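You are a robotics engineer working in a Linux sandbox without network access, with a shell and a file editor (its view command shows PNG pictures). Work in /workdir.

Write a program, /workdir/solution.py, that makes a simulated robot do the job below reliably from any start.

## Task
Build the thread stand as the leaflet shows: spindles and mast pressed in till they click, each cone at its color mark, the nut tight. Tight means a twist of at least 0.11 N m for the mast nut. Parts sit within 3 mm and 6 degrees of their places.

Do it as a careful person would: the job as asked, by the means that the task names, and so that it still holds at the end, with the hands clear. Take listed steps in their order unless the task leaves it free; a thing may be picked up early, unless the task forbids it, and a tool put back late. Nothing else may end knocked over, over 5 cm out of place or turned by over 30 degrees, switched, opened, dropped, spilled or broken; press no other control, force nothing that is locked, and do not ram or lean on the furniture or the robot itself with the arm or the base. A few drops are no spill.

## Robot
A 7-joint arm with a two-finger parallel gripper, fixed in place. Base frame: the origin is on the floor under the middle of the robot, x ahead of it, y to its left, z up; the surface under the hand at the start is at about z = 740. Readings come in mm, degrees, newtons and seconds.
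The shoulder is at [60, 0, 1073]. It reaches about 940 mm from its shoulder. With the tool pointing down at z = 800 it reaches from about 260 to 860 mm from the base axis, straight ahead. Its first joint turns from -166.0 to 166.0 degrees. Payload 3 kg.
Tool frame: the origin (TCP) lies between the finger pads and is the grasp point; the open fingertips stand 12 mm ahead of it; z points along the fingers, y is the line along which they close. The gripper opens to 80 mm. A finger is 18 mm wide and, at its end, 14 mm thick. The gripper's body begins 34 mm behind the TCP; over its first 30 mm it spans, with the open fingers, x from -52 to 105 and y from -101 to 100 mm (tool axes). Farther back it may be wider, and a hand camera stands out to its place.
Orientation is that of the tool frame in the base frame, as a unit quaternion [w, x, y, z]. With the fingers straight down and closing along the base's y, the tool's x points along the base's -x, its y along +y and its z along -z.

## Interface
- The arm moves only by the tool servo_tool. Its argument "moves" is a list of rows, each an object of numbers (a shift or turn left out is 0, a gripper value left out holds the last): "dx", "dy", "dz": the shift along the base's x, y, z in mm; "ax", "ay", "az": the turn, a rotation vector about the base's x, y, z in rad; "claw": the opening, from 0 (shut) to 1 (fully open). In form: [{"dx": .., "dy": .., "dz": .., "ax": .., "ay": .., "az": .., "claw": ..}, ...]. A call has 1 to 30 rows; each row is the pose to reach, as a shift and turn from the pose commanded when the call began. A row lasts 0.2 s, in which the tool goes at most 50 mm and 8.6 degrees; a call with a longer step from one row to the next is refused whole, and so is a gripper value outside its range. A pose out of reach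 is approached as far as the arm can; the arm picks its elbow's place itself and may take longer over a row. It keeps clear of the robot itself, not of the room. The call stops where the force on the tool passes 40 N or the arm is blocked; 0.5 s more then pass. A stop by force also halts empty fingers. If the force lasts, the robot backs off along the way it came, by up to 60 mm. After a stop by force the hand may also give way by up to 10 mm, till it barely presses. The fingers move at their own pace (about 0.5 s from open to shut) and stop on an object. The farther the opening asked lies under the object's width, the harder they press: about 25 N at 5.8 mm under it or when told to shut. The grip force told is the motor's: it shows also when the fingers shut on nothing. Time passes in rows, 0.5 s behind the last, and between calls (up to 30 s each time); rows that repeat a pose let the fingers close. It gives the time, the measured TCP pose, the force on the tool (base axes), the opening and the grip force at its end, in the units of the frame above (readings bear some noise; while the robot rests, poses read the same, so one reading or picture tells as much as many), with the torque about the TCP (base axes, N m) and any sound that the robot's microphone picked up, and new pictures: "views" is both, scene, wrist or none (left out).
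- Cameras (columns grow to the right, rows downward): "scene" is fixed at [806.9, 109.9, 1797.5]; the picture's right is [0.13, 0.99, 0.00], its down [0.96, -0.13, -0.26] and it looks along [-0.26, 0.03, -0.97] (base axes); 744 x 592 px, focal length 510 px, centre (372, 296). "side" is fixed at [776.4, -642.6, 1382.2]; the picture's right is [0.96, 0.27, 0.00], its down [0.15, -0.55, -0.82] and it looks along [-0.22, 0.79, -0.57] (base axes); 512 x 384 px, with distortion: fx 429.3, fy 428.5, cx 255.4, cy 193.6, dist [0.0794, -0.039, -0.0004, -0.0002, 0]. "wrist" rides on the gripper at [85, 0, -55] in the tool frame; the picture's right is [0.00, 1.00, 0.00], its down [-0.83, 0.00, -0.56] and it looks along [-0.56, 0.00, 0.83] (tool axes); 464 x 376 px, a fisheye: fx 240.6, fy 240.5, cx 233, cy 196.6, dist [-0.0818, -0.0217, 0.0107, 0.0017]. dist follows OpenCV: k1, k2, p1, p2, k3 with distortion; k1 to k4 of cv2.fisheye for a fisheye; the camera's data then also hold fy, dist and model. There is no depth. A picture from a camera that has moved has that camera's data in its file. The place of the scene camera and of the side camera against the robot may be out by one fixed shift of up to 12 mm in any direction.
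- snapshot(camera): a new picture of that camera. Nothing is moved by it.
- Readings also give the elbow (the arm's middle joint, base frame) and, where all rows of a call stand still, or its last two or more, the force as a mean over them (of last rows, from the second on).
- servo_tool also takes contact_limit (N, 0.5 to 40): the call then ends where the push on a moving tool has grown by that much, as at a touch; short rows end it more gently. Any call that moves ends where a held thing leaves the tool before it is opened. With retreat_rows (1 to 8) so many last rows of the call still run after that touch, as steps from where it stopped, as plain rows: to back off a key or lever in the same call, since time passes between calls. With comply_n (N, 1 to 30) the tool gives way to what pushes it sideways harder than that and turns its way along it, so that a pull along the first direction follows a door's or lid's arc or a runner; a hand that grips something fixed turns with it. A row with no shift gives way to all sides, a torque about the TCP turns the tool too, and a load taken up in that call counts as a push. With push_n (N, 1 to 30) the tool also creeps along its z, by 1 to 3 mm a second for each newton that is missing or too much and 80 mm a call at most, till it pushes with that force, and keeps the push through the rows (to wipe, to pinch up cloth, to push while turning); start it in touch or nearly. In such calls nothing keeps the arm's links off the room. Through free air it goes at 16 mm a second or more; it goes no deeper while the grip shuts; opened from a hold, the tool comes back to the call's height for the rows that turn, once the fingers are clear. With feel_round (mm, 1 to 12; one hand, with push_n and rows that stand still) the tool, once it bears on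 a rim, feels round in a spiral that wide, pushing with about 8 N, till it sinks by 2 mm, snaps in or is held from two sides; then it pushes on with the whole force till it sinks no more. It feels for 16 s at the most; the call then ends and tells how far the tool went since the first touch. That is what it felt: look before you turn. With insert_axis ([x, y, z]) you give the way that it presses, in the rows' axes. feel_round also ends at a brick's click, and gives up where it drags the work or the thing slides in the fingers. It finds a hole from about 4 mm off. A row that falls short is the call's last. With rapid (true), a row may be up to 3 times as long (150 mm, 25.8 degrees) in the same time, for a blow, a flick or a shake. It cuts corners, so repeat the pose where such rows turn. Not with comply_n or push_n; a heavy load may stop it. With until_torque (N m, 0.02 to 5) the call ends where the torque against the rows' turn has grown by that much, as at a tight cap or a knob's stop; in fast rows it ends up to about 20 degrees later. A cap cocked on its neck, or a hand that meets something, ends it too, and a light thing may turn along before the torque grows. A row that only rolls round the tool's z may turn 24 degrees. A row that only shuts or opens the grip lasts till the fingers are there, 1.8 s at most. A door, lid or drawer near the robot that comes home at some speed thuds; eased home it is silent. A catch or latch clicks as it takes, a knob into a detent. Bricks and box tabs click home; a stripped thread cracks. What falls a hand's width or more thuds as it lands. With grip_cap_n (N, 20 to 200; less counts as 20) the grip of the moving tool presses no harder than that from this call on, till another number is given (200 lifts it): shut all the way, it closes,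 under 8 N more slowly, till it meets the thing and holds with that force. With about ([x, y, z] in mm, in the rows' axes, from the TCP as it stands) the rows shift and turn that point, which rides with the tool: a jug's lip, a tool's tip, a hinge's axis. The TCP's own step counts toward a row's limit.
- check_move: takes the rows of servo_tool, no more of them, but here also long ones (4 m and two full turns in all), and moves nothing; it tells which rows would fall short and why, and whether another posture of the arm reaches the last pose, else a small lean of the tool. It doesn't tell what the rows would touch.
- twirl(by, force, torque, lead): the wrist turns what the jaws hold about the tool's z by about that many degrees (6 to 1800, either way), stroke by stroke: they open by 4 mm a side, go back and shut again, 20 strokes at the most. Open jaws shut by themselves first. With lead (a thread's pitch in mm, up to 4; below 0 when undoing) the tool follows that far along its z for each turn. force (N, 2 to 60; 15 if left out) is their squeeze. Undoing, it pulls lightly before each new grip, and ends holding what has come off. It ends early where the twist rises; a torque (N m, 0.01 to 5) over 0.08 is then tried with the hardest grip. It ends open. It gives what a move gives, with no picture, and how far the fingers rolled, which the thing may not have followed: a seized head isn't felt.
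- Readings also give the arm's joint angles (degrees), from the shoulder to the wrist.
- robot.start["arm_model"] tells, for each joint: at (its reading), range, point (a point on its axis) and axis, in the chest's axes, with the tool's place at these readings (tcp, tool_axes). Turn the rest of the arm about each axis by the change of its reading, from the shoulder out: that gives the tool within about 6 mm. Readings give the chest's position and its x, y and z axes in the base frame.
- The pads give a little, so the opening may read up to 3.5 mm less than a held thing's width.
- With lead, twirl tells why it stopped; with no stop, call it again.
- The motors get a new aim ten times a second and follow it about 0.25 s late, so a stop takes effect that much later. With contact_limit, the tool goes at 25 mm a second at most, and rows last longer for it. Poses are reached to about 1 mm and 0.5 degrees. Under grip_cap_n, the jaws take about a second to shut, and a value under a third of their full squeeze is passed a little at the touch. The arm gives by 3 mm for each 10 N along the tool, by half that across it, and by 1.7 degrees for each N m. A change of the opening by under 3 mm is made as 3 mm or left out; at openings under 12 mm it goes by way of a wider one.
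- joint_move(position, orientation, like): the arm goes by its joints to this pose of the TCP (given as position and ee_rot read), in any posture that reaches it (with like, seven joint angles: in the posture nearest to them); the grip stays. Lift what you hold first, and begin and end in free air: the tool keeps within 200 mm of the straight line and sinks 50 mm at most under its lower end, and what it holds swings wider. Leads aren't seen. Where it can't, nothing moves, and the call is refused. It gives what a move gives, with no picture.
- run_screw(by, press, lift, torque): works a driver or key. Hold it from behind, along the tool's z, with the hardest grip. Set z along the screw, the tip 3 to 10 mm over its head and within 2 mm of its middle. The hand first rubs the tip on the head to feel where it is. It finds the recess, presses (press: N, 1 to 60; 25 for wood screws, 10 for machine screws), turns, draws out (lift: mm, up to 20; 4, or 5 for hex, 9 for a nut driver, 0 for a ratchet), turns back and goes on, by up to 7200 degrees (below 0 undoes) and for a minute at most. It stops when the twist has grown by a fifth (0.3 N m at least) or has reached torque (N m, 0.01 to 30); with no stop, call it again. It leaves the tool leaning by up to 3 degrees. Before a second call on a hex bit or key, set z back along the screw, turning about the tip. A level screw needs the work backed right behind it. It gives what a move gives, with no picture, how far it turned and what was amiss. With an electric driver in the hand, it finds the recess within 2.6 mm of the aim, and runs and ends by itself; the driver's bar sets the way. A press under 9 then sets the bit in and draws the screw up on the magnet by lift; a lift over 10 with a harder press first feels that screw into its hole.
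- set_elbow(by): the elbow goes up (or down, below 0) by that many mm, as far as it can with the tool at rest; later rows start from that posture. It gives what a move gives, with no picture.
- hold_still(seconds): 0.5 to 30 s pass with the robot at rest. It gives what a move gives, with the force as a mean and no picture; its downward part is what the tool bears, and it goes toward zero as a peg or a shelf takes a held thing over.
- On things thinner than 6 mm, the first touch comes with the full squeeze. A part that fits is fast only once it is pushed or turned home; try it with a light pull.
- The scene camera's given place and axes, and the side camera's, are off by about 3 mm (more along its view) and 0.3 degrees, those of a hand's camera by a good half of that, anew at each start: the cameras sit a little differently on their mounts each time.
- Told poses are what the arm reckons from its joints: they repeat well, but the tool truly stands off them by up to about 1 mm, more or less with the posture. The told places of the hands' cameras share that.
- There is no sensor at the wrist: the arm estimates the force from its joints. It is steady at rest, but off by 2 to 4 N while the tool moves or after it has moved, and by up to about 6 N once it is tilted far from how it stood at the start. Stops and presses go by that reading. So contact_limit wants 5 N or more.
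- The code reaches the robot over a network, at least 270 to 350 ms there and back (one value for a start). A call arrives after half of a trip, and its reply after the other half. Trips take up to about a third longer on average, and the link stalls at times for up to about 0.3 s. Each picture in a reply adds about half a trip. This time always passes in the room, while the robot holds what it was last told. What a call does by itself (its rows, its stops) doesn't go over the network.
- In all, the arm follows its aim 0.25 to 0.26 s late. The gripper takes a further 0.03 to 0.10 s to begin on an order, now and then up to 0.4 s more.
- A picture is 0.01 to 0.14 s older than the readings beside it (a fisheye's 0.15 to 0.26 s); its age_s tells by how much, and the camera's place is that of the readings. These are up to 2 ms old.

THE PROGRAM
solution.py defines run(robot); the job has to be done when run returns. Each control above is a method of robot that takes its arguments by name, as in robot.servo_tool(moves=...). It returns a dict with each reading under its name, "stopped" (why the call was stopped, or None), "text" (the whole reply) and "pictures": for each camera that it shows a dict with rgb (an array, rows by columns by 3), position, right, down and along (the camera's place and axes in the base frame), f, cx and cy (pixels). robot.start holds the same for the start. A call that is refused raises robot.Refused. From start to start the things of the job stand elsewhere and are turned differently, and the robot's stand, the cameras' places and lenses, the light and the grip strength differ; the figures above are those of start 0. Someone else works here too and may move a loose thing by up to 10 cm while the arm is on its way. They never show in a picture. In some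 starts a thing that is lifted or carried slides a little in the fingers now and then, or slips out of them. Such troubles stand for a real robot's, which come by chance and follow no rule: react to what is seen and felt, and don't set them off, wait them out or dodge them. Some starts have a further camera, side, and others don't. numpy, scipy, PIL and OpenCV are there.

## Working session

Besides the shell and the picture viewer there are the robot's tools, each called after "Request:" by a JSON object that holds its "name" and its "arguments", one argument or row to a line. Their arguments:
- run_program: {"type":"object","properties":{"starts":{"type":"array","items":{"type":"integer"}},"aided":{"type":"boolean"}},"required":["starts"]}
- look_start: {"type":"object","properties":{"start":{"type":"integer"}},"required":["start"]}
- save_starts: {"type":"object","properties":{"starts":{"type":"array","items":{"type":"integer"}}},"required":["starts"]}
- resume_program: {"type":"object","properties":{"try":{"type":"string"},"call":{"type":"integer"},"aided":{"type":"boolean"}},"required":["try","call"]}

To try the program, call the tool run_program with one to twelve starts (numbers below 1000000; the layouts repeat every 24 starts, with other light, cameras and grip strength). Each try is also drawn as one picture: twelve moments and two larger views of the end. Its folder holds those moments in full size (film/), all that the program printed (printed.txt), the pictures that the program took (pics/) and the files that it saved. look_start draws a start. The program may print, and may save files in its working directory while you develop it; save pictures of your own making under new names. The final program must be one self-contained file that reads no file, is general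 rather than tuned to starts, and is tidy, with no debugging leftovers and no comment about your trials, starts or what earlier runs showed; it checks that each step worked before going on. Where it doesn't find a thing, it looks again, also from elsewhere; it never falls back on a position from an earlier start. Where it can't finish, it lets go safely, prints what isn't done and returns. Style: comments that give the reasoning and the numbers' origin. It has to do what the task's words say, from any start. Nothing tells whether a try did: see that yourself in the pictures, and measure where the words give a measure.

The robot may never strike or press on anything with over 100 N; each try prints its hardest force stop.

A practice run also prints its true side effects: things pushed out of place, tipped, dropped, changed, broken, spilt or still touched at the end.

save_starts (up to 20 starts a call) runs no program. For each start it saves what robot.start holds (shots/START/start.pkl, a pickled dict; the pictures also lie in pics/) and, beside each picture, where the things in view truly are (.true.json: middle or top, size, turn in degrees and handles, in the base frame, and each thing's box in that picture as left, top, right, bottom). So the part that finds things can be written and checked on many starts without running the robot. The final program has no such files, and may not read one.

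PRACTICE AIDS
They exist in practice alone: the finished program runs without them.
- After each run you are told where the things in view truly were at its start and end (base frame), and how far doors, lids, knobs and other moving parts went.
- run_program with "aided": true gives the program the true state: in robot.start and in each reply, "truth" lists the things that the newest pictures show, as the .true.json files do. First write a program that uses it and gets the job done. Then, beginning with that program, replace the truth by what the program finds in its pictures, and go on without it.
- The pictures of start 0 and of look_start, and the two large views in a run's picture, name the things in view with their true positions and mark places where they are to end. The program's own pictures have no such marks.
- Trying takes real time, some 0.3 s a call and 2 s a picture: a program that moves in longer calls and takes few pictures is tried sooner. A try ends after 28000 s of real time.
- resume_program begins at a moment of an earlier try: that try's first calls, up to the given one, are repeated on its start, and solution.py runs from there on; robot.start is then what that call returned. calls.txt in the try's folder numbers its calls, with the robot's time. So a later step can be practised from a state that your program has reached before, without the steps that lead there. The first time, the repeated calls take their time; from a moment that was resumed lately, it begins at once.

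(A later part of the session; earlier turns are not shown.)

Request:
{"name": "run_program", "arguments": {
  "starts": [177,178,179,180,181,182,183,184,185,186,187,188]
}}

```text
start 177: the program ran to its end; ended at 2341 s after 1076 calls; force stops 0; side effects: none; picture: runs/041_start177/film.png
truly, at the start (base frame, mm): foam pad middle [332.0, 470.0, 753.0], turned 129.0 degrees; cone holder middle [319.0, 211.0, 768.0], turned 87.0 degrees; yellow thread cone middle [754.0, -169.0, 802.0], turned 81.0 degrees; foam pad middle [386.0, 269.0, 753.0], turned 125.0 degrees; cone holder middle [613.0, -156.0, 764.0], turned 39.0 degrees; green thread cone middle [765.0, 37.0, 802.0], turned -45.0 degrees; foam pad middle [353.0, 118.0, 753.0], turned -39.0 degrees; cone holder middle [417.0, 31.0, 759.0], turned -88.0 degrees; red thread cone middle [691.0, -38.0, 802.0], turned -45.0 degrees; foam pad middle [359.0, 346.0, 753.0], turned -150.0 degrees; cone holder middle [557.0, -11.0, 768.0], turned -70.0 degrees; blue thread cone middle [851.0, -75.0, 802.0], turned 141.0 degrees; thread guide bar middle [638.0, 242.0, 765.0], turned -45.0 degrees; spindle middle [359.0, 507.0, 794.0], turned -45.0 degrees; spindle middle [387.0, 479.0, 794.0], turned -45.0 degrees; spindle middle [415.0, 450.0, 794.0], turned -45.0 degrees
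truly, at the end (base frame, mm): foam pad middle [332.0, 470.0, 753.0], turned 129.0 degrees; cone holder middle [319.0, 211.0, 768.0], turned 87.0 degrees; yellow thread cone middle [754.0, -169.0, 802.0], turned 81.0 degrees; foam pad middle [386.0, 269.0, 753.0], turned 125.0 degrees; cone holder middle [613.0, -156.0, 764.0], turned 39.0 degrees; green thread cone middle [765.0, 37.0, 802.0], turned -45.0 degrees; foam pad middle [353.0, 118.0, 753.0], turned -39.0 degrees; cone holder middle [417.0, 31.0, 759.0], turned -88.0 degrees; red thread cone middle [691.0, -37.0, 802.0], turned -45.0 degrees; foam pad middle [358.0, 345.0, 753.0], turned -150.0 degrees; cone holder middle [557.0, -11.0, 768.0], turned -70.0 degrees; blue thread cone middle [851.0, -75.0, 802.0], turned 141.0 degrees; thread guide bar middle [209.0, 410.0, 744.0], turned 46.0 degrees; spindle middle [404.0, 422.0, 753.0], turned -146.0 degrees; spindle middle [574.0, 125.0, 800.0], turned -89.0 degrees; spindle middle [415.0, 450.0, 794.0], turned -45.0 degrees
drops spindle | Stopped: the spindle could not be fitted. Not fitted: spindle, spindle, foam pad, foam pad, foam pad, foam pad, cone holder, cone holder, cone holder, time 2341 real 2576

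start 178: the program ran to its end; ended at 2315 s after 1204 calls; force stops 1, the hardest at 40 N; side effects: none; picture: runs/041_start178/film.png
truly, at the start (base frame, mm): foam pad middle [56.0, 517.0, 753.0], turned -91.0 degrees; cone holder middle [201.0, 268.0, 759.0], turned -111.0 degrees; yellow thread cone middle [743.0, 393.0, 802.0], turned -131.0 degrees; foam pad middle [117.0, 444.0, 753.0], turned -15.0 degrees; cone holder middle [105.0, 269.0, 763.0], turned 108.0 degrees; green thread cone middle [615.0, 517.0, 802.0], turned 0.0 degrees; foam pad middle [19.0, 317.0, 753.0], turned -146.0 degrees; cone holder middle [654.0, 311.0, 768.0], turned -40.0 degrees; red thread cone middle [615.0, 412.0, 802.0], turned 0.0 degrees; foam pad middle [132.0, 346.0, 753.0], turned -111.0 degrees; cone holder middle [442.0, 349.0, 768.0], turned -72.0 degrees; blue thread cone middle [760.0, 523.0, 802.0], turned 96.0 degrees; thread guide bar middle [380.0, 572.0, 765.0], turned 0.0 degrees; spindle middle [-5.0, 562.0, 794.0], turned 0.0 degrees; spindle middle [35.0, 562.0, 794.0], turned 0.0 degrees; spindle middle [75.0, 562.0, 794.0], turned 0.0 degrees
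truly, at the end (base frame, mm): foam pad middle [494.0, 444.0, 775.0], turned -133.0 degrees; cone holder middle [419.0, 441.0, 799.0], turned -123.0 degrees; yellow thread cone middle [269.0, 435.0, 833.0], turned -98.0 degrees; foam pad middle [419.0, 440.0, 775.0], turned -7.0 degrees; cone holder middle [494.0, 444.0, 799.0], turned 4.0 degrees; green thread cone middle [344.0, 438.0, 833.0], turned 63.0 degrees; foam pad middle [271.0, 434.0, 775.0], turned -157.0 degrees; cone holder middle [344.0, 437.0, 799.0], turned -3.0 degrees; red thread cone middle [419.0, 441.0, 833.0], turned 18.0 degrees; foam pad middle [345.0, 437.0, 775.0], turned -93.0 degrees; cone holder middle [269.0, 434.0, 799.0], turned -84.0 degrees; blue thread cone middle [493.0, 445.0, 833.0], turned 173.0 degrees; thread guide bar middle [-121.0, 502.0, 744.0], turned -90.0 degrees; spindle middle [495.0, 444.0, 800.0], turned -45.0 degrees; spindle middle [420.0, 441.0, 800.0], turned 39.0 degrees; spindle middle [345.0, 437.0, 800.0], turned -40.0 degrees
drops spindle holder mast mast mast mast mast mast mast | Stopped: no upper mast is to be seen. Not fitted: upper mast, guide bar, nut. time 2314 real 2994

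start 179: the program ran to its end; ended at 392 s after 191 calls; force stops 0; side effects: none; picture: runs/041_start179/film.png
truly, at the start (base frame, mm): foam pad middle [7.0, 530.0, 753.0], turned -99.0 degrees; cone holder middle [52.0, 321.0, 763.0], turned -150.0 degrees; yellow thread cone middle [756.0, 397.0, 802.0], turned 4.0 degrees; foam pad middle [162.0, 540.0, 753.0], turned -49.0 degrees; cone holder middle [258.0, 317.0, 763.0], turned 32.0 degrees; green thread cone middle [615.0, 567.0, 802.0], turned 0.0 degrees; foam pad middle [48.0, 669.0, 751.0], turned -21.0 degrees; cone holder middle [548.0, 316.0, 763.0], turned 98.0 degrees; red thread cone middle [615.0, 462.0, 802.0], turned 0.0 degrees; foam pad middle [147.0, 400.0, 753.0], turned -101.0 degrees; cone holder middle [446.0, 401.0, 768.0], turned -160.0 degrees; blue thread cone middle [733.0, 546.0, 802.0], turned 39.0 degrees; thread guide bar middle [380.0, 622.0, 765.0], turned 0.0 degrees; spindle middle [-5.0, 612.0, 794.0], turned 0.0 degrees; spindle middle [35.0, 612.0, 794.0], turned 0.0 degrees; spindle middle [75.0, 612.0, 794.0], turned 0.0 degrees
truly, at the end (base frame, mm): foam pad middle [7.0, 530.0, 753.0], turned -99.0 degrees; cone holder middle [52.0, 321.0, 763.0], turned -150.0 degrees; yellow thread cone middle [756.0, 397.0, 802.0], turned 4.0 degrees; foam pad middle [162.0, 540.0, 753.0], turned -49.0 degrees; cone holder middle [258.0, 317.0, 763.0], turned 32.0 degrees; green thread cone middle [615.0, 567.0, 802.0], turned 0.0 degrees; foam pad middle [48.0, 669.0, 751.0], turned -21.0 degrees; cone holder middle [548.0, 316.0, 763.0], turned 98.0 degrees; red thread cone middle [615.0, 462.0, 802.0], turned 0.0 degrees; foam pad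 middle [147.0, 400.0, 753.0], turned -101.0 degrees; cone holder middle [446.0, 397.0, 768.0], turned -155.0 degrees; blue thread cone middle [733.0, 546.0, 802.0], turned 39.0 degrees; thread guide bar middle [344.0, 498.0, 775.0], turned -39.0 degrees; spindle middle [-5.0, 612.0, 794.0], turned 0.0 degrees; spindle middle [35.0, 612.0, 794.0], turned 0.0 degrees; spindle middle [75.0, 612.0, 794.0], turned 0.0 degrees
drops bar | Stopped: no guide bar is to be seen. Not fitted: spindle, spindle, spindle, spindle, foam pad, foam pad, foam pad, foam pad, cone holder, cone holder, time 392 real 627

start 180: the program ran to its end; ended at 2877 s after 1635 calls; force stops 1, the hardest at 45 N; side effects: none; picture: runs/041_start180/film.png
truly, at the start (base frame, mm): foam pad middle [-2.0, 359.0, 753.0], turned 107.0 degrees; cone holder middle [301.0, 345.0, 768.0], turned -143.0 degrees; yellow thread cone middle [708.0, 407.0, 802.0], turned 117.0 degrees; foam pad middle [34.0, 500.0, 753.0], turned -158.0 degrees; cone holder middle [502.0, 347.0, 768.0], turned -67.0 degrees; green thread cone middle [565.0, 567.0, 802.0], turned 0.0 degrees; foam pad middle [121.0, 332.0, 752.0], turned 21.0 degrees; cone holder middle [195.0, 349.0, 768.0], turned -38.0 degrees; red thread cone middle [565.0, 462.0, 802.0], turned 0.0 degrees; foam pad middle [115.0, 445.0, 753.0], turned -88.0 degrees; cone holder middle [412.0, 380.0, 768.0], turned 89.0 degrees; blue thread cone middle [677.0, 616.0, 802.0], turned 169.0 degrees; thread guide bar middle [330.0, 622.0, 765.0], turned 0.0 degrees; spindle middle [-55.0, 612.0, 794.0], turned 0.0 degrees; spindle middle [-15.0, 612.0, 794.0], turned 0.0 degrees; spindle middle [25.0, 612.0, 794.0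], turned 0.0 degrees
truly, at the end (base frame, mm): foam pad middle [292.0, 495.0, 775.0], turned 94.0 degrees; cone holder middle [292.0, 495.0, 799.0], turned -112.0 degrees; yellow thread cone middle [708.0, 407.0, 802.0], turned 117.0 degrees; foam pad middle [367.0, 494.0, 775.0], turned -153.0 degrees; cone holder middle [217.0, 495.0, 799.0], turned -24.0 degrees; green thread cone middle [565.0, 567.0, 802.0], turned 0.0 degrees; foam pad middle [442.0, 495.0, 775.0], turned -6.0 degrees; cone holder middle [368.0, 495.0, 799.0], turned -47.0 degrees; red thread cone middle [565.0, 462.0, 802.0], turned 0.0 degrees; foam pad middle [217.0, 495.0, 775.0], turned -103.0 degrees; cone holder middle [441.0, 383.0, 763.0], turned 61.0 degrees; blue thread cone middle [677.0, 616.0, 802.0], turned 169.0 degrees; thread guide bar middle [-169.0, 472.0, 744.0], turned 90.0 degrees; spindle middle [293.0, 495.0, 800.0], turned -43.0 degrees; spindle middle [368.0, 495.0, 800.0], turned -43.0 degrees; spindle middle [443.0, 495.0, 800.0], turned 154.0 degrees
drops bar bar spindle holder holder holder holder holder | Stopped: the cone holder could not be fitted. Not fitted: cone holder, lower mast, yellow cone, green cone, red cone, blue cone, upper mast, guide bar time 2877 real 3295

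start 181: the program ran to its end; ended at 1595 s after 927 calls; force stops 1, the hardest at 44 N; side effects: ts mast low on the floor; picture: runs/041_start181/film.png
truly, at the start (base frame, mm): foam pad middle [503.0, 590.0, 750.0], turned -2.0 degrees; cone holder middle [414.0, 143.0, 754.0], turned 142.0 degrees; yellow thread cone middle [829.0, -110.0, 802.0], turned -19.0 degrees; foam pad middle [458.0, 443.0, 753.0], turned -45.0 degrees; cone holder middle [292.0, 331.0, 768.0], turned 170.0 degrees; green thread cone middle [836.0, 107.0, 802.0], turned -45.0 degrees; foam pad middle [426.0, 239.0, 753.0], turned 49.0 degrees; cone holder middle [630.0, -6.0, 768.0], turned 96.0 degrees; red thread cone middle [762.0, 33.0, 802.0], turned -45.0 degrees; foam pad middle [363.0, 380.0, 753.0], turned 60.0 degrees; cone holder middle [613.0, 69.0, 768.0], turned -45.0 degrees; blue thread cone middle [950.0, 28.0, 802.0], turned 170.0 degrees; thread guide bar middle [709.0, 313.0, 765.0], turned -45.0 degrees; spindle middle [429.0, 578.0, 794.0], turned -45.0 degrees; spindle middle [458.0, 549.0, 794.0], turned -45.0 degrees; spindle middle [486.0, 521.0, 794.0], turned -45.0 degrees
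truly, at the end (base frame, mm): foam pad middle [645.0, 197.0, 775.0], turned -44.0 degrees; cone holder middle [699.0, 144.0, 799.0], turned -38.0 degrees; yellow thread cone middle [829.0, -110.0, 802.0], turned -19.0 degrees; foam pad middle [699.0, 144.0, 775.0], turned 18.0 degrees; cone holder middle [645.0, 196.0, 799.0], turned 156.0 degrees; green thread cone middle [836.0, 108.0, 802.0], turned -45.0 degrees; foam pad middle [592.0, 249.0, 775.0], turned 90.0 degrees; cone holder middle [539.0, 303.0, 799.0], turned 124.0 degrees; red thread cone middle [762.0, 33.0, 802.0], turned -45.0 degrees; foam pad middle [539.0, 303.0, 775.0], turned 14.0 degrees; cone holder middle [592.0, 249.0, 799.0], turned -20.0 degrees; blue thread cone middle [950.0, 28.0, 802.0], turned 170.0 degrees; thread guide bar middle [240.0, 514.0, 744.0], turned 45.0 degrees; spindle middle [645.0, 196.0, 800.0], turned -87.0 degrees; spindle middle [592.0, 249.0, 800.0], turned -77.0 degrees; spindle middle [698.0, 143.0, 800.0], turned -88.0 degrees
drops spindle pad pad mast mast | Stopped: no lower mast is to be seen. Not fitted: lower mast, yellow cone, green cone, red cone, blue cone, upper mast, guide bar, nut. time 1595 real 2009

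start 182: the program ran to its end; ended at 1457 s after 794 calls; force stops 0; side effects: none; picture: runs/041_start182/film.png
truly, at the start (base frame, mm): foam pad middle [230.0, 392.0, 753.0], turned -9.0 degrees; cone holder middle [332.0, 118.0, 763.0], turned -34.0 degrees; yellow thread cone middle [739.0, -159.0, 802.0], turned -86.0 degrees; foam pad middle [461.0, 116.0, 753.0], turned 44.0 degrees; cone holder middle [289.0, 197.0, 768.0], turned 43.0 degrees; green thread cone middle [765.0, 37.0, 802.0], turned -45.0 degrees; foam pad middle [206.0, 268.0, 753.0], turned -121.0 degrees; cone holder middle [637.0, -186.0, 763.0], turned 127.0 degrees; red thread cone middle [691.0, -38.0, 802.0], turned -45.0 degrees; foam pad middle [363.0, 346.0, 753.0], turned 5.0 degrees; cone holder middle [660.0, -114.0, 768.0], turned -178.0 degrees; blue thread cone middle [837.0, -76.0, 802.0], turned -98.0 degrees; thread guide bar middle [638.0, 242.0, 765.0], turned -45.0 degrees; spindle middle [359.0, 507.0, 794.0], turned -45.0 degrees; spindle middle [387.0, 479.0, 794.0], turned -45.0 degrees; spindle middle [415.0, 450.0, 794.0], turned -45.0 degrees
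truly, at the end (base frame, mm): foam pad middle [468.0, 231.0, 775.0], turned -39.0 degrees; cone holder middle [628.0, 72.0, 799.0], turned -163.0 degrees; yellow thread cone middle [469.0, 233.0, 833.0], turned -41.0 degrees; foam pad middle [521.0, 179.0, 775.0], turned 75.0 degrees; cone holder middle [575.0, 125.0, 799.0], turned 23.0 degrees; green thread cone middle [521.0, 178.0, 833.0], turned -15.0 degrees; foam pad middle [627.0, 73.0, 775.0], turned 70.0 degrees; cone holder middle [469.0, 232.0, 799.0], turned 156.0 degrees; red thread cone middle [574.0, 126.0, 833.0], turned -30.0 degrees; foam pad middle [574.0, 126.0, 775.0], turned -35.0 degrees; cone holder middle [521.0, 178.0, 799.0], turned -178.0 degrees; blue thread cone middle [629.0, 73.0, 833.0], turned -82.0 degrees; thread guide bar middle [580.0, 185.0, 975.0], turned -45.0 degrees; spindle middle [522.0, 179.0, 800.0], turned -89.0 degrees; spindle middle [575.0, 126.0, 800.0], turned -88.0 degrees; spindle middle [628.0, 72.0, 800.0], turned -88.0 degrees
drops pad mast mast bar | The thread stand is built. time 1456 real 2321

start 183: the program ran to its end; ended at 501 s after 255 calls; force stops 0; side effects: none; picture: runs/041_start183/film.png
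truly, at the start (base frame, mm): foam pad middle [435.0, 66.0, 753.0], turned 1.0 degrees; cone holder middle [310.0, 96.0, 768.0], turned 142.0 degrees; yellow thread cone middle [364.0, -666.0, 802.0], turned 167.0 degrees; foam pad middle [351.0, -246.0, 753.0], turned 93.0 degrees; cone holder middle [268.0, -346.0, 763.0], turned 5.0 degrees; green thread cone middle [517.0, -515.0, 802.0], turned -90.0 degrees; foam pad middle [329.0, -96.0, 753.0], turned 15.0 degrees; cone holder middle [323.0, -14.0, 768.0], turned -48.0 degrees; red thread cone middle [412.0, -515.0, 802.0], turned -90.0 degrees; foam pad middle [471.0, -17.0, 753.0], turned -53.0 degrees; cone holder middle [332.0, -385.0, 768.0], turned -90.0 degrees; blue thread cone middle [493.0, -632.0, 802.0], turned 162.0 degrees; thread guide bar middle [572.0, -280.0, 765.0], turned -90.0 degrees; spindle middle [562.0, 105.0, 794.0], turned -90.0 degrees; spindle middle [562.0, 65.0, 794.0], turned -90.0 degrees; spindle middle [562.0, 25.0, 794.0], turned -90.0 degrees
truly, at the end (base frame, mm): foam pad middle [435.0, 66.0, 753.0], turned 1.0 degrees; cone holder middle [310.0, 96.0, 768.0], turned 142.0 degrees; yellow thread cone middle [364.0, -666.0, 802.0], turned 167.0 degrees; foam pad middle [351.0, -246.0, 753.0], turned 93.0 degrees; cone holder middle [268.0, -347.0, 763.0], turned 5.0 degrees; green thread cone middle [517.0, -515.0, 802.0], turned -90.0 degrees; foam pad middle [329.0, -96.0, 753.0], turned 15.0 degrees; cone holder middle [323.0, -14.0, 768.0], turned -48.0 degrees; red thread cone middle [412.0, -515.0, 802.0], turned -90.0 degrees; foam pad middle [471.0, -17.0, 753.0], turned -53.0 degrees; cone holder middle [332.0, -385.0, 768.0], turned -90.0 degrees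; blue thread cone middle [493.0, -632.0, 802.0], turned 162.0 degrees; thread guide bar middle [533.0, -249.0, 753.0], turned -85.0 degrees; spindle middle [562.0, 105.0, 794.0], turned -90.0 degrees; spindle middle [562.0, 65.0, 794.0], turned -90.0 degrees; spindle middle [562.0, 25.0, 794.0], turned -90.0 degrees
drops bar | Stopped: no guide bar is to be seen. Not fitted: spindle, spindle, spindle, spindle, foam pad, foam pad, foam pad, foam pad, cone holder, cone holder, time 501 real 753

start 184: the program ran to its end; ended at 1259 s after 740 calls; force stops 0; side effects: none; picture: runs/041_start184/film.png
truly, at the start (base frame, mm): foam pad middle [310.0, 467.0, 753.0], turned 81.0 degrees; cone holder middle [513.0, 95.0, 768.0], turned -65.0 degrees; yellow thread cone middle [787.0, -131.0, 802.0], turned 31.0 degrees; foam pad middle [508.0, 525.0, 749.0], turned -145.0 degrees; cone holder middle [332.0, 267.0, 768.0], turned 92.0 degrees; green thread cone middle [800.0, 72.0, 802.0], turned -45.0 degrees; foam pad middle [264.0, 305.0, 753.0], turned 81.0 degrees; cone holder middle [401.0, 124.0, 763.0], turned 24.0 degrees; red thread cone middle [726.0, -2.0, 802.0], turned -45.0 degrees; foam pad middle [454.0, 328.0, 753.0], turned -139.0 degrees; cone holder middle [590.0, 3.0, 768.0], turned -105.0 degrees; blue thread cone middle [928.0, 20.0, 802.0], turned -12.0 degrees; thread guide bar middle [673.0, 277.0, 765.0], turned -45.0 degrees; spindle middle [394.0, 542.0, 794.0], turned -45.0 degrees; spindle middle [422.0, 514.0, 794.0], turned -45.0 degrees; spindle middle [450.0, 486.0, 794.0], turned -45.0 degrees
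truly, at the end (base frame, mm): foam pad middle [503.0, 268.0, 775.0], turned 114.0 degrees; cone holder middle [557.0, 214.0, 799.0], turned -79.0 degrees; yellow thread cone middle [503.0, 269.0, 833.0], turned 76.0 degrees; foam pad middle [662.0, 108.0, 775.0], turned -160.0 degrees; cone holder middle [503.0, 267.0, 799.0], turned 67.0 degrees; green thread cone middle [557.0, 215.0, 833.0], turned 1.0 degrees; foam pad middle [558.0, 214.0, 775.0], turned 64.0 degrees; cone holder middle [663.0, 108.0, 799.0], turned 8.0 degrees; red thread cone middle [609.0, 162.0, 833.0], turned -29.0 degrees; foam pad middle [610.0, 160.0, 775.0], turned -162.0 degrees; cone holder middle [609.0, 161.0, 799.0], turned -114.0 degrees; blue thread cone middle [663.0, 109.0, 833.0], turned 78.0 degrees; thread guide bar middle [616.0, 220.0, 975.0], turned -45.0 degrees; spindle middle [557.0, 214.0, 800.0], turned -88.0 degrees; spindle middle [610.0, 161.0, 800.0], turned -88.0 degrees; spindle middle [663.0, 108.0, 800.0], turned -88.0 degrees
drops spindle bar nut nut | The thread stand is built. time 1259 real 1994

start 185: the program ran to its end; ended at 394 s after 191 calls; force stops 0; side effects: none; picture: runs/041_start185/film.png
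truly, at the start (base frame, mm): foam pad middle [9.0, 600.0, 753.0], turned 46.0 degrees; cone holder middle [320.0, 414.0, 768.0], turned -130.0 degrees; yellow thread cone middle [715.0, 512.0, 802.0], turned 0.0 degrees; foam pad middle [175.0, 553.0, 753.0], turned -89.0 degrees; cone holder middle [213.0, 389.0, 768.0], turned 50.0 degrees; green thread cone middle [615.0, 617.0, 802.0], turned 0.0 degrees; foam pad middle [67.0, 421.0, 753.0], turned -80.0 degrees; cone holder middle [374.0, 369.0, 763.0], turned 0.0 degrees; red thread cone middle [615.0, 512.0, 802.0], turned 0.0 degrees; foam pad middle [139.0, 444.0, 753.0], turned 90.0 degrees; cone holder middle [703.0, 438.0, 768.0], turned 99.0 degrees; blue thread cone middle [738.0, 602.0, 802.0], turned 133.0 degrees; thread guide bar middle [380.0, 672.0, 765.0], turned 0.0 degrees; spindle middle [-5.0, 662.0, 794.0], turned 0.0 degrees; spindle middle [35.0, 662.0, 794.0], turned 0.0 degrees; spindle middle [75.0, 662.0, 794.0], turned 0.0 degrees
truly, at the end (base frame, mm): foam pad middle [9.0, 600.0, 753.0], turned 46.0 degrees; cone holder middle [320.0, 414.0, 768.0], turned -130.0 degrees; yellow thread cone middle [715.0, 512.0, 802.0], turned 0.0 degrees; foam pad middle [175.0, 553.0, 753.0], turned -89.0 degrees; cone holder middle [213.0, 389.0, 768.0], turned 50.0 degrees; green thread cone middle [615.0, 617.0, 802.0], turned 0.0 degrees; foam pad middle [67.0, 421.0, 753.0], turned -80.0 degrees; cone holder middle [374.0, 369.0, 763.0], turned 0.0 degrees; red thread cone middle [615.0, 512.0, 802.0], turned 0.0 degrees; foam pad middle [139.0, 444.0, 753.0], turned 90.0 degrees; cone holder middle [703.0, 438.0, 768.0], turned 99.0 degrees; blue thread cone middle [738.0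, 602.0, 802.0], turned 133.0 degrees; thread guide bar middle [335.0, 543.0, 775.0], turned -35.0 degrees; spindle middle [-5.0, 662.0, 794.0], turned 0.0 degrees; spindle middle [35.0, 662.0, 794.0], turned 0.0 degrees; spindle middle [75.0, 662.0, 794.0], turned 0.0 degrees
drops bar | Stopped: no guide bar is to be seen. Not fitted: spindle, spindle, spindle, spindle, foam pad, foam pad, foam pad, foam pad, cone holder, cone holder, time 394 real 645

start 186: the program ran to its end; ended at 1628 s after 942 calls; force stops 0; side effects: none; picture: runs/041_start186/film.png
truly, at the start (base frame, mm): foam pad middle [310.0, 399.0, 753.0], turned -21.0 degrees; cone holder middle [279.0, 322.0, 768.0], turned -51.0 degrees; yellow thread cone middle [882.0, -86.0, 802.0], turned 157.0 degrees; foam pad middle [422.0, 408.0, 753.0], turned -45.0 degrees; cone holder middle [311.0, 209.0, 763.0], turned 162.0 degrees; green thread cone middle [800.0, 72.0, 802.0], turned -45.0 degrees; foam pad middle [393.0, 147.0, 752.0], turned 33.0 degrees; cone holder middle [542.0, 129.0, 768.0], turned -131.0 degrees; red thread cone middle [726.0, -2.0, 802.0], turned -45.0 degrees; foam pad middle [363.0, 312.0, 753.0], turned 82.0 degrees; cone holder middle [684.0, -94.0, 768.0], turned 114.0 degrees; blue thread cone middle [915.0, 33.0, 802.0], turned 69.0 degrees; thread guide bar middle [673.0, 277.0, 765.0], turned -45.0 degrees; spindle middle [394.0, 542.0, 794.0], turned -45.0 degrees; spindle middle [422.0, 514.0, 794.0], turned -45.0 degrees; spindle middle [450.0, 486.0, 794.0], turned -45.0 degrees
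truly, at the end (base frame, mm): foam pad middle [558.0, 214.0, 775.0], turned -33.0 degrees; cone holder middle [557.0, 214.0, 799.0], turned -81.0 degrees; yellow thread cone middle [504.0, 268.0, 833.0], turned -173.0 degrees; foam pad middle [610.0, 161.0, 775.0], turned -90.0 degrees; cone holder middle [663.0, 108.0, 799.0], turned 99.0 degrees; green thread cone middle [557.0, 214.0, 833.0], turned -75.0 degrees; foam pad middle [662.0, 107.0, 775.0], turned 150.0 degrees; cone holder middle [610.0, 161.0, 799.0], turned -159.0 degrees; red thread cone middle [610.0, 162.0, 833.0], turned 60.0 degrees; foam pad middle [504.0, 267.0, 775.0], turned 53.0 degrees; cone holder middle [504.0, 267.0, 799.0], turned 114.0 degrees; blue thread cone middle [663.0, 109.0, 833.0], turned 144.0 degrees; thread guide bar middle [616.0, 220.0, 975.0], turned -45.0 degrees; spindle middle [663.0, 108.0, 800.0], turned 60.0 degrees; spindle middle [610.0, 161.0, 800.0], turned -89.0 degrees; spindle middle [557.0, 214.0, 800.0], turned -73.0 degrees
drops bar bar bar bar spindle pad pad bar | The thread stand is built. time 1628 real 2243

start 187: the program ran to its end; ended at 2141 s after 1086 calls; force stops 0; side effects: none; picture: runs/041_start187/film.png
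truly, at the start (base frame, mm): foam pad middle [158.0, 356.0, 753.0], turned 168.0 degrees; cone holder middle [7.0, 287.0, 754.0], turned -162.0 degrees; yellow thread cone middle [678.0, 477.0, 802.0], turned -155.0 degrees; foam pad middle [33.0, 526.0, 753.0], turned 62.0 degrees; cone holder middle [245.0, 382.0, 768.0], turned 0.0 degrees; green thread cone middle [515.0, 567.0, 802.0], turned 0.0 degrees; foam pad middle [-122.0, 411.0, 753.0], turned -128.0 degrees; cone holder middle [439.0, 320.0, 759.0], turned 117.0 degrees; red thread cone middle [515.0, 462.0, 802.0], turned 0.0 degrees; foam pad middle [28.0, 432.0, 753.0], turned 27.0 degrees; cone holder middle [552.0, 370.0, 768.0], turned -73.0 degrees; blue thread cone middle [637.0, 612.0, 802.0], turned 75.0 degrees; thread guide bar middle [280.0, 622.0, 765.0], turned 0.0 degrees; spindle middle [-105.0, 612.0, 794.0], turned 0.0 degrees; spindle middle [-65.0, 612.0, 794.0], turned 0.0 degrees; spindle middle [-25.0, 612.0, 794.0], turned 0.0 degrees
truly, at the end (base frame, mm): foam pad middle [318.0, 496.0, 775.0], turned 153.0 degrees; cone holder middle [392.0, 495.0, 799.0], turned 83.0 degrees; yellow thread cone middle [168.0, 495.0, 833.0], turned -110.0 degrees; foam pad middle [393.0, 495.0, 775.0], turned 0.0 degrees; cone holder middle [168.0, 495.0, 799.0], turned -15.0 degrees; green thread cone middle [242.0, 496.0, 833.0], turned 45.0 degrees; foam pad middle [169.0, 495.0, 775.0], turned 168.0 degrees; cone holder middle [243.0, 496.0, 799.0], turned -168.0 degrees; red thread cone middle [318.0, 495.0, 833.0], turned 15.0 degrees; foam pad middle [243.0, 495.0, 775.0], turned 13.0 degrees; cone holder middle [318.0, 495.0, 799.0], turned -43.0 degrees; blue thread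 cone middle [392.0, 495.0, 833.0], turned 120.0 degrees; thread guide bar middle [-220.0, 432.0, 744.0], turned 90.0 degrees; spindle middle [243.0, 495.0, 800.0], turned -43.0 degrees; spindle middle [318.0, 495.0, 800.0], turned -43.0 degrees; spindle middle [393.0, 495.0, 800.0], turned 24.0 degrees
drops spindle spindle holder mast | Stopped: no upper mast is to be seen. Not fitted: upper mast, guide bar, nut. time 2141 real 2668

start 188: the program ran to its end; ended at 2390 s after 4005 calls; force stops 0; side effects: none; picture: runs/041_start188/film.png
truly, at the start (base frame, mm): foam pad middle [-8.0, 413.0, 753.0], turned -66.0 degrees; cone holder middle [238.0, 298.0, 768.0], turned 36.0 degrees; yellow thread cone middle [721.0, 379.0, 802.0], turned -72.0 degrees; foam pad middle [139.0, 485.0, 753.0], turned -13.0 degrees; cone holder middle [511.0, 270.0, 759.0], turned 157.0 degrees; green thread cone middle [615.0, 517.0, 802.0], turned 0.0 degrees; foam pad middle [51.0, 318.0, 753.0], turned 60.0 degrees; cone holder middle [356.0, 302.0, 768.0], turned 156.0 degrees; red thread cone middle [615.0, 412.0, 802.0], turned 0.0 degrees; foam pad middle [154.0, 411.0, 753.0], turned -176.0 degrees; cone holder middle [485.0, 332.0, 768.0], turned 0.0 degrees; blue thread cone middle [746.0, 508.0, 802.0], turned 58.0 degrees; thread guide bar middle [380.0, 572.0, 765.0], turned 0.0 degrees; spindle middle [-5.0, 562.0, 794.0], turned 0.0 degrees; spindle middle [35.0, 562.0, 794.0], turned 0.0 degrees; spindle middle [75.0, 562.0, 794.0], turned 0.0 degrees
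truly, at the end (base frame, mm): foam pad middle [268.0, 445.0, 775.0], turned -81.0 degrees; cone holder middle [342.0, 445.0, 799.0], turned 37.0 degrees; yellow thread cone middle [267.0, 446.0, 833.0], turned -42.0 degrees; foam pad middle [493.0, 445.0, 775.0], turned -72.0 degrees; cone holder middle [493.0, 445.0, 799.0], turned 174.0 degrees; green thread cone middle [342.0, 446.0, 833.0], turned 60.0 degrees; foam pad middle [343.0, 445.0, 775.0], turned 45.0 degrees; cone holder middle [267.0, 445.0, 799.0], turned 156.0 degrees; red thread cone middle [416.0, 446.0, 833.0], turned 16.0 degrees; foam pad middle [417.0, 446.0, 775.0], turned 170.0 degrees; cone holder middle [417.0, 445.0, 799.0], turned -17.0 degrees; blue thread cone middle [494.0, 446.0, 833.0], turned 133.0 degrees; thread guide bar middle [-121.0, 502.0, 744.0], turned -90.0 degrees; spindle middle [268.0, 445.0, 800.0], turned -17.0 degrees; black mast tube middle [380.0, 491.0, 813.0], turned -53.0 degrees; steel mast rod middle [380.0, 491.0, 922.0], turned -15.0 degrees
drops mast | Stopped: the guide bar could not be fitted. Not fitted: guide bar, nut. time 2390 real 2825
```

```bash
cd /workdir; for s in 179 183 185; do echo == $s; grep -n -A14 DROP runs/041_start$s/log.txt | cut -c1-170 | head -24; done; grep -n "def find_bar" -A42 src/d_fit.py
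```

```text
== 179
16:[62 t120] DROP guide bar row 8 of 32 foot [ -37.7 -125.1  822.5] way [-27.3   0.    0.6]
17-[62 t120] set_down FAILED Slipped it slipped out of the fingers
18-[62 t120] guide bar: it slipped out of the fingers
19-[74 t137] noted guide bar []
20-[98 t168] noted guide bar []
21-[132 t236] noted guide bar []
22-[132 t236] SEARCH False
23-[156 t291] noted guide bar []
24-[190 t362] noted guide bar []
25-[190 t362] SEARCH False
26-[190 t362] Stopped: no guide bar is to be seen.
27-[190 t362] Not fitted: spindle, spindle, spindle, spindle, foam pad, foam pad, foam pad, foam pad, cone holder, cone holder, cone holder, cone holder, lower mast, yell
== 183
16:[62 t117] DROP guide bar row 3 of 31 foot [-34.  -29.  799.3] way [-22.4 -15.2   0. ]
17-[62 t117] set_down FAILED Slipped it slipped out of the fingers
18-[62 t117] guide bar: it slipped out of the fingers
19-[74 t134] noted guide bar [' [-46.2 -40.  753.2] T0.0/-146 yaw 6.0 ']
20-[77 t141] look_at guide bar [-46.6 -40.3 754.1] T0.1/-165 yaw 6.0 L 0.89 was [ 0.4  0.4 -0.9] 
21-[77 t141] SEARCH guide bar [-46.6 -40.3 754.1] T0.1/-165 yaw 6.0
22-[77 t141] take FAILED Blocked the hand can't get at it guide bar [-46.6 -40.3 754.1] T0.1/-165 yaw 6.0
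23-[79 t152]     servo_tool {'contact_limit': 5} z 769.1 F [-0.1  0.4  1.4] op 0.0 ['stopped in row 18: touch']
24-[82 t158] make_room FAILED Lost it was pushed out of a tight place guide bar [-46.6 -40.3 754.1] T0.1/-165 yaw 6.0
25-[82 t158] guide bar: it was pushed out of a tight place
26-[92 t171] noted guide bar [' [-45.5 -24.6 753.6] T0.0/-33 yaw 6.8 ']
27-[95 t176] look_at guide bar [-45.9 -24.8 753.8] T0.1/-169 yaw 6.9 L 0.91 was [ 0.4  0.2 -0.2] 
28-[95 t176] SEARCH guide bar [-45.9 -24.8 753.8] T0.1/-169 yaw 6.9
29-[95 t176] take FAILED Blocked the hand can't get at it guide bar [-45.9 -24.8 753.8] T0.1/-169 yaw 6.9
30-[97 t187]     servo_tool {'contact_limit': 7} z 765.3 F [-0.9 -0.4  0.5] op 0.0 []
== 185
16:[62 t122] DROP guide bar row 7 of 32 foot [ -33.9 -124.9  800.1] way [-27.8   0.    0. ]
17-[62 t122] set_down FAILED Slipped it slipped out of the fingers
18-[62 t122] guide bar: it slipped out of the fingers
19-[74 t139] noted guide bar []
20-[98 t171] noted guide bar []
21-[132 t240] noted guide bar []
22-[132 t240] SEARCH False
23-[156 t296] noted guide bar []
24-[190 t364] noted guide bar []
25-[190 t364] SEARCH False
26-[190 t364] Stopped: no guide bar is to be seen.
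27-[190 t364] Not fitted: spindle, spindle, spindle, spindle, foam pad, foam pad, foam pad, foam pad, cone holder, cone holder, cone holder, cone holder, lower mast, yell
349:def find_bar(views, area, covers):
350-    """The bar, found by its row of holes, as a list of one or none."""
351-    best = ([], SEEN)
352-    for view, z in product(views, (TABLE + 8, BOARD + 8, BOARD + 20)):
353-        holes = dark_holes(view, area, z, 5.5)
354-        pairs = match_holes(holes[~inside(LEAFLET_AREA, holes)][:40], Bar.HOLES, 2.5)
355-        if len(pairs) >= 3:
356-            along = Bar.HOLES[[i for i, _ in pairs], 0]
357-            way, middle = np.polyfit(along, np.array([point for _, point in pairs]), 1)
358-            bar, score = settle(nearest_views(views, middle) or [view],
359-                                Bar(middle - 4 * UP, bearing(way)), covers)
360-            if score > best[1]:
361-                best = ([bar], score)
362-    return best[0]
363-
364-
365-def rod_in_hole(views, kind, mouth, covers):
366-    """A rod of this kind as it would stand in a hole, and how well the views agree."""
367-    # In the rack a spindle's foot rests on the board. The other holes have a catch, on which
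368-    # a rod may rest higher.
369-    in_rack = inside(RACK_AREA, mouth)
370-    rod = Part.standing(kind, mouth - UP * (HOLE_DEPTH + 2 * (in_rack and kind is SPINDLE)))
371-    views = nearest_views(views, rod.point(0.7 * kind.height))
372-    rod = slide(views, rod, 2.5, covers)[0]
373-    if not in_rack:
374-        rod = slide(views, rod.shifted(5 * UP), 6, covers, ways=(UP,))[0]
375-    return settle(views, rod, covers)
376-
377-
378-def streaks(view, kind, area):
379-    """Yields rods lying flat where the view has a streak of their size, the clearest first.
380-
381-    A rod differs from the floor on both its sides, and unlike the edges of the furniture it ends.
382-    """
383-    step, radius = 2.0, kind.width / 2
384-    plan = Plan(view, area, BOARD + radius + 5, step)
385-    tone = cv2.GaussianBlur(np.log(plan.rgb + DARK) @ TONE, (0, 0), radius / 3 / step)
386-    free = plan.valid & ~inside(LEAFLET_AREA, plan.points, -8)
387-    free &= view.project(plan.points)[..., 1] < 0.66 * len(view.rgb)        # above the fingers
388-    grid = np.dstack(np.meshgrid(*map(np.arange, free.shape[::-1]))).astype(np.float32)
389-    half = kind.height / 2 / step
390-    x, y = np.meshgrid(*[np.arange(-int(half) - 14, int(half) + 15)] * 2)
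391-    headings, scores = np.arange(0, 180, 6), []
```

```bash
cd /workdir; echo == 188; grep -n "guide bar" runs/041_start188/log.txt | sed -n 6,22p | cut -c1-190; tail -5 runs/041_start188/log.txt | cut -c1-200; cat src/f_space.py
```

```text
== 188
235:[671 t1015] look_at guide bar [-501.4  -70.3  744.4] T0.3/-90 yaw -90.3 L 0.9 was [ 1.   0.1 -0.4] 
236:[831 t1015] take FAILED Blocked the hand can't get at it guide bar [-500.4  -70.3  744. ] T0.0/0 yaw -90.0
238:[832 t1082] make_room FAILED Failed the arm was stopped: out of reach guide bar [-501.4  -70.3  744.4] T0.3/-90 yaw -90.3
239:[832 t1082] guide bar: the arm was stopped: out of reach
240:[993 t1084] take FAILED Blocked the hand can't get at it guide bar [-501.4  -70.3  744.4] T0.3/-90 yaw -90.3
242:[994 t1149] make_room FAILED Failed the arm was stopped: out of reach guide bar [-501.4  -70.3  744.4] T0.3/-90 yaw -90.3
243:[994 t1149] guide bar: the arm was stopped: out of reach
244:[1155 t1151] take FAILED Blocked the hand can't get at it guide bar [-501.4  -70.3  744.4] T0.3/-90 yaw -90.3
246:[1156 t1215] make_room FAILED Failed the arm was stopped: out of reach guide bar [-501.4  -70.3  744.4] T0.3/-90 yaw -90.3
247:[1156 t1215] guide bar: the arm was stopped: out of reach
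248:[1317 t1217] take FAILED Blocked the hand can't get at it guide bar [-501.4  -70.3  744.4] T0.3/-90 yaw -90.3
250:[1318 t1281] make_room FAILED Failed the arm was stopped: out of reach guide bar [-501.4  -70.3  744.4] T0.3/-90 yaw -90.3
251:[1318 t1281] guide bar: the arm was stopped: out of reach
252:[1476 t1346] look_at guide bar [-501.6  -70.4  744.1] T0.3/-90 yaw -90.3 L 0.9 was [0.2 0.  0.3] 
253:[1632 t1346] take FAILED Blocked the hand can't get at it guide bar [-501.4  -70.3  744.4] T0.3/-90 yaw -90.3
255:[1633 t1410] make_room FAILED Failed the arm was stopped: out of reach guide bar [-501.6  -70.4  744.1] T0.3/-90 yaw -90.3
256:[1633 t1410] guide bar: the arm was stopped: out of reach
[4003 t2383]     servo_tool {} z 885.6 F [-1.6  1.8  0.8] op 0.0 ["out of reach, approached as far as the arm can: row 5 (row 5: the arm would meet the robot's body"]
[4003 t2383] make_room FAILED Failed the arm was stopped: out of reach guide bar [-501.6  -70.4  744.1] T0.3/-90 yaw -90.3
[4003 t2383] guide bar: the arm was stopped: out of reach
[4004 t2384] Stopped: the guide bar could not be fitted.
[4004 t2384] Not fitted: guide bar, nut.


# ---------------------------------------------------------------------------- room to move

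CAMERA = np.array([85.0, 0.0, -55.0])       # the hand camera's place in the tool's frame


@lru_cache(maxsize=None)
def hand_skin(opening):
    """Points on the fingers and on the rest of the hand, closer together than a rod is thick."""
    fingers, body, camera = hand_blocks(opening)
    rest = np.vstack([block.skin(7.5) for block in body + camera])
    return np.vstack([block.skin(5) for block in fingers]), rest[rest[:, 2] > -119]


def alike(pose, other):
    return (length(pose.origin - other.origin) < 100
            and length(turn_between(pose.axes, other.axes)) < 20)


class NoView(Failed):
    """The hand camera can't be brought to see a place."""


class Relief:
    """For each place on the table, the height of the tallest thing within a margin of it."""

    STEP, CORNER, SIZE = 4.0, np.array([-800, -700]), np.array([400, 300])

    def __init__(self, things, margin):
        heights = floor_under(self.CORNER + self.STEP * np.moveaxis(np.indices(self.SIZE), 0, 2))
        points = np.vstack([thing.skin(self.STEP) for thing in things])
        np.maximum.at(heights, self.cells(points), points[:, 2])
        self.heights = cv2.dilate(heights.astype(np.float32), disc(margin / self.STEP))

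    def cells(self, points):
        index = np.rint((points[:, :2] - self.CORNER) / self.STEP).astype(int)
        return tuple(np.clip(index, 0, self.SIZE - 1).T)

    def rise_for(self, points):
        """How far the points have to rise to be over everything."""
        return float((self.heights[self.cells(points)] - points[:, 2]).max())


class Space:
    """What stands where, and the moves that keep the hand and its load clear of it."""

    REACHED_HEIGHT = 980.0      # up to here the hand can rise from every pose that is chosen

    def __init__(self, arm):
        self.arm = arm
        self.floors, self.leaflet, on_board = fixtures()
        self.fixed = [self.leaflet, *on_board]
        self.base = Base(Base.PLACE)
        self.stand = []         # the parts as they are to sit on the base
        self.loose, self.built = [], []     # parts that lie about, and those in their seats
        self.load = None        # what the hand holds, in the tool's frame
        self.snags = []         # poses of the hand in which the step in work has gone wrong

    def covers(self, but=None):
        """What may hide a part or be in its way."""
        return self.fixed + [part for part in self.loose + self.built if part is not but]

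    def including(self, part):
        """The same space, but with a seat taken in which the part may or may not be."""
        space = copy(self)
        space.built = [*self.built, part]
        return space

    def move_stand(self, motion):
        for thing in [self.base, self.floors[2], *self.stand]:
            thing.pose = motion @ thing.pose

    def room(self, pose, opening, taken=None, floors=True):
        """The hand's clearance from what stands about; below 0 where it can't go.

        Only the fingers may come close to the floors (table, board, base) and to the thing
        that is to be taken.
        """
        fingers, rest = (pose.out(points) for points in hand_skin(round(opening)))
        wrist = pose.origin - np.outer(np.arange(125, 260, 25), pose.axes[:, 2])
        # The hand comes from above, so nothing of it can get under the mounted bar.
        others = self.covers(taken) + [Block((-130, 130, -12, 12, -230, 0), part.pose)
                                       for part in self.built if part.kind is BAR]
        near = self.floors + [taken] * (taken is not None)
        if floors and (clearance(fingers, near, 1) < 0.6 or clearance(rest, near, 3) < 2.5):
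            return -1.0
        room = clearance(fingers, others, 30) - 1.5
        if room > 0:
            room = clearance(rest, others, room + 3) - 3
        return min(room, clearance(wrist, others + self.floors, 90) - 52)

    def ranked(self, options, opening, taken=None, rise=0):
        """Yields the options (cost, pose, ...) that the arm can take, best first.

        The pose has to be in reach from above, too. Less than 20 mm of room adds to the cost,
        and so does each snag in a like pose, so that a step isn't tried the same way forever.
        """
        options = [(cost + 10 * sum(alike(pose, snag) for snag in self.snags), pose, *more)
                   for cost, pose, *more in options]
        options, waiting = sorted(options, key=lambda option: option[0]), []
        for first in range(0, len(options), 40):
            some = options[first:first + 40]
            poses = [option[1].at_height(max(z, option[1].origin[2] + up))
                     for option in some
                     for z, up in ((0, 0), (870, rise), (self.REACHED_HEIGHT, rise))]
            reached, forearms = self.arm.reaches(poses)
            for i, option in enumerate(some):
                while waiting and waiting[0][0] <= option[0]:
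                    yield heapq.heappop(waiting)[2]
                if not reached[3 * i:3 * i + 3].all():
                    continue
                room = min(self.room(option[1], opening, taken),
                           clearance(forearms[3 * i], self.floors + self.covers(), 100) - 70)
                if room > 0:
                    crowding = 6 * max(0.0, 1 - room / 20) ** 2
                    heapq.heappush(waiting, (option[0] + crowding, first + i, option))
        while waiting:
            yield heapq.heappop(waiting)[2]

    def best(self, options, opening, taken=None, rise=0):
        """The best option that the robot confirms it can get to from here, or None."""
        for may_unwind in (True, False):
            option = None
            for option in islice(self.ranked(options, opening, taken, rise), 10):
                path = self.route(option[1].shifted(rise * UP), opening)
                if path and self.arm.could_follow(path + [option[1]]):
                    return option
            if not (option and may_unwind and self.arm.wound_up and self.unwind()):
                break
        return None

    def resting_pose(self, away=400, twist=0):
        """A pose high over the table in the arm's present direction, the fingers down."""
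        shoulder = self.arm.shoulder
        side = bearing(self.arm.aim.origin - shoulder)
        return Pose(shoulder + away * compass(side), hand_down(side + twist)).at_height(1120)

    def unwind(self):
        """Rises as far as it can and frees the wrist by a move of the joints. True if it could."""
        arm = self.arm
        rises = (line(arm.aim, arm.aim.at_height(z), Arm.CAREFUL)
                 for z in np.arange(1100, arm.aim.origin[2], -50))
        arm.follow(next(filter(arm.could_follow, rises), []))

        def room_to(goal):
            return min(self.room(pose, arm.opening) for pose in arm.joint_path(goal)[1:])

        goals = [self.resting_pose(*way) for way in product((400, 500, 330), (0, 60, 120, -60))]
        goals = [goal for goal in goals if room_to(goal) > 0]
        for goal in sorted(goals, key=room_to, reverse=True):
            with suppress(arm.robot.Refused):
                arm.go_by_joints(goal)
                return True
        return False

    def turning_cost(self, pose):
        """A small cost for turning the hand far, or near to the end of its last joint."""
        twist, now = (posture(p, self.arm.shoulder)[0] for p in (pose, self.arm.aim))
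        return abs(twist - now) / 200 + (abs(twist - 45) / 130) ** 4

    def ascent(self, pose, z):
        """Corners of the way from a pose up to a height; the stretched arm is drawn in on top."""
        top = pose.at_height(max(z, pose.origin[2]))
        if top.origin[2] <= max(self.REACHED_HEIGHT, pose.origin[2]):
            return [pose, top]
        inward = unit((self.arm.shoulder - top.origin) * [1, 1, 0])
        tops = [top.shifted(inward * step) for step in (0, 30, 60, 100, 150)]
        drawn_in = self.arm.reaches(tops)[0].argmax()
        bend = pose.at_height(max(self.REACHED_HEIGHT, pose.origin[2]))
        return [pose, bend, tops[drawn_in]] if drawn_in else [pose, top]

    def route(self, goal, opening):
        """Rows that lead to the goal, or None."""
        return (self.load and self.low_route(goal, opening)) or self.high_route(goal, opening)

    def low_route(self, goal, opening):
        """Rows that carry the load low over open ground, where a slip does the least harm."""
        start, shoulder = self.arm.aim, self.arm.shoulder
        relief, load = Relief(self.covers(), 14), self.load.skin(8)
        wrist = Block((-45, 45, -45, 45, -260, -120)).skin(15)
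        points = np.vstack([*hand_skin(round(opening)), wrist, load])
        a, b = start.origin, goal.origin
        first, last = posture(start, shoulder), posture(goal, shoulder)
        ways = [np.array([a, b])] + [
            np.array([a, [a[0] + share * (b[0] - a[0]), lane, 0], [b[0], lane, 0], b])
            for lane, share in product((-127, -170, -205, -240), (0, 0.35, 0.7))]
        routes = []
        for corners in ways:
            marks = np.r_[0, np.linalg.norm(np.diff(corners[:, :2], axis=0), axis=1).cumsum()]
            shares = np.linspace(0, 1, int(max(marks[-1] / 9, length(last - first) / 4)) + 2)
            x, y = (np.interp(shares * marks[-1], marks, corners[:, k]) for k in (0, 1))
            poses = [pose_in(first + share * (last - first), np.array([*place, 0]), shoulder)
                     for share, *place in zip(shares, x, y)]
            # 18 mm leave room for the load to slide in the fingers.
            z = np.array([relief.rise_for(pose.out(points)) + 18 for pose in poses])
            z[0], z[-1] = max(z[0], a[2]), max(z[-1], b[2])
            # It skips short dips, and climbs by two in one at most so that it cuts no corners.
            z = grey_closing(z, 11, mode="nearest")
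            z = (z - 2 * max(marks[-1], 40) * abs(shares[:, None] - shares)).max(axis=1)
            poses = [start, *map(Pose.at_height, poses, z), goal]
            routes.append((fall_risk(poses, load), poses))
        for _, poses in sorted(routes, key=lambda route: route[0])[:5]:
            rows = [*line(start, poses[1], 28), *chain(poses[1:-1], 28), *line(poses[-2], goal, 20)]
            if self.arm.reaches(rows)[0].all():
                return rows
        return None

    def high_route(self, goal, opening):
        """Rows that go up, swing across at the least safe height and come down at the goal."""
        start, shoulder = self.arm.aim, self.arm.shoulder
        load = self.load.skin(8) if self.load is not None else None
        speed = Arm.FAST if load is None else 0.8 * Arm.FAST
        z = min(max(start.origin[2], goal.origin[2]), self.REACHED_HEIGHT)
        if length((goal.origin - start.origin)[:2]) > 130:
            # Loose things may have been moved since they were seen; the tallest is a cone.
            points = np.vstack([*hand_skin(round(opening)), *[load] * (load is not None)])
            hanging = max(-(points @ pose.axes[2]).min() for pose in (start, goal))
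            z = max(z, BOARD + CONES["red"].height + 20 + hanging)
        for z in np.arange(z, 1200, 20):
            up, down = self.ascent(start, z), self.ascent(goal, z)[::-1]
            across = up[1:] + arc(up[-1], down[0], shoulder, 22) + down[:-1]
            if all(self.room(pose, opening, floors=False) > 12
                   and (load is None or clearance(pose.out(load), self.covers(), 16) > 15)
                   for pose in across):
                legs = [*[line(a, b, speed) for a, b in zip(up, up[1:])],
                        arc(up[-1], down[0], shoulder, speed),
                        *[line(a, b, 0.7 * speed) for a, b in zip(down, down[1:])]]
                return [pose for leg in legs for pose in leg]
        return None

    def travel(self, goal, opening=None):
        path = self.route(goal, self.arm.opening if opening is None else opening)
        if path is None:
            raise Failed("no clear way for the hand")
        self.arm.move(path, opening)

    def view_of(self, target, distance, heading, slant=10.0):
        """Takes a picture of the target from as near to this way as the arm can.

        The slant is that of the line of sight, from straight down toward the heading.
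        """
        options = []
        for turned, tilt, more, farther in product(
                (0, 20, -20, 45, -45, 90, -90, 135, -135, 180), (0, 20, -20, 40), (0, 15, 30),
                (0, 50, 110)):
            # The camera sees from just behind the tool's z to 55 degrees ahead of it.
            if -4 <= slant + more - tilt <= 46:
                axes, angle = hand_down(heading + turned, tilt), np.radians(slant + more)
                eye = target + (distance + farther) * (
                    np.cos(angle) * UP - np.sin(angle) * compass(heading + turned))
                options.append((abs(turned) / 30 + abs(tilt) / 12 + more / 15 + farther / 40,
                                Pose(eye - axes @ CAMERA, axes)))
        option = self.best(options, self.arm.opening)
        if option is None:
            raise NoView("there is no place to look from")
        self.travel(option[1])
        return self.arm.look()


def fall_risk(poses, load):
    """A measure of how badly a load could fall on its way through the poses.

    The height of the fall counts, most over the stand. So do the table's edge and the narrow
    gap between the base and the leaflet, where the hand could hardly get at it.
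    """
    lowest = np.array([points[points[:, 2].argmin()] for points in (p.out(load) for p in poses)])
    fall = (lowest[:, 2] - floor_under(lowest)) * np.where(inside(BASE_AREA, lowest, 15), 3, 1)
    harm = (40 + fall + 120 * inside((-220, 220, -100, 200), lowest)
            + 120 * ~inside(TABLE_AREA, lowest, -80))
    return harm[1:] @ np.linalg.norm(np.diff([pose.origin for pose in poses], axis=0), axis=1)
```

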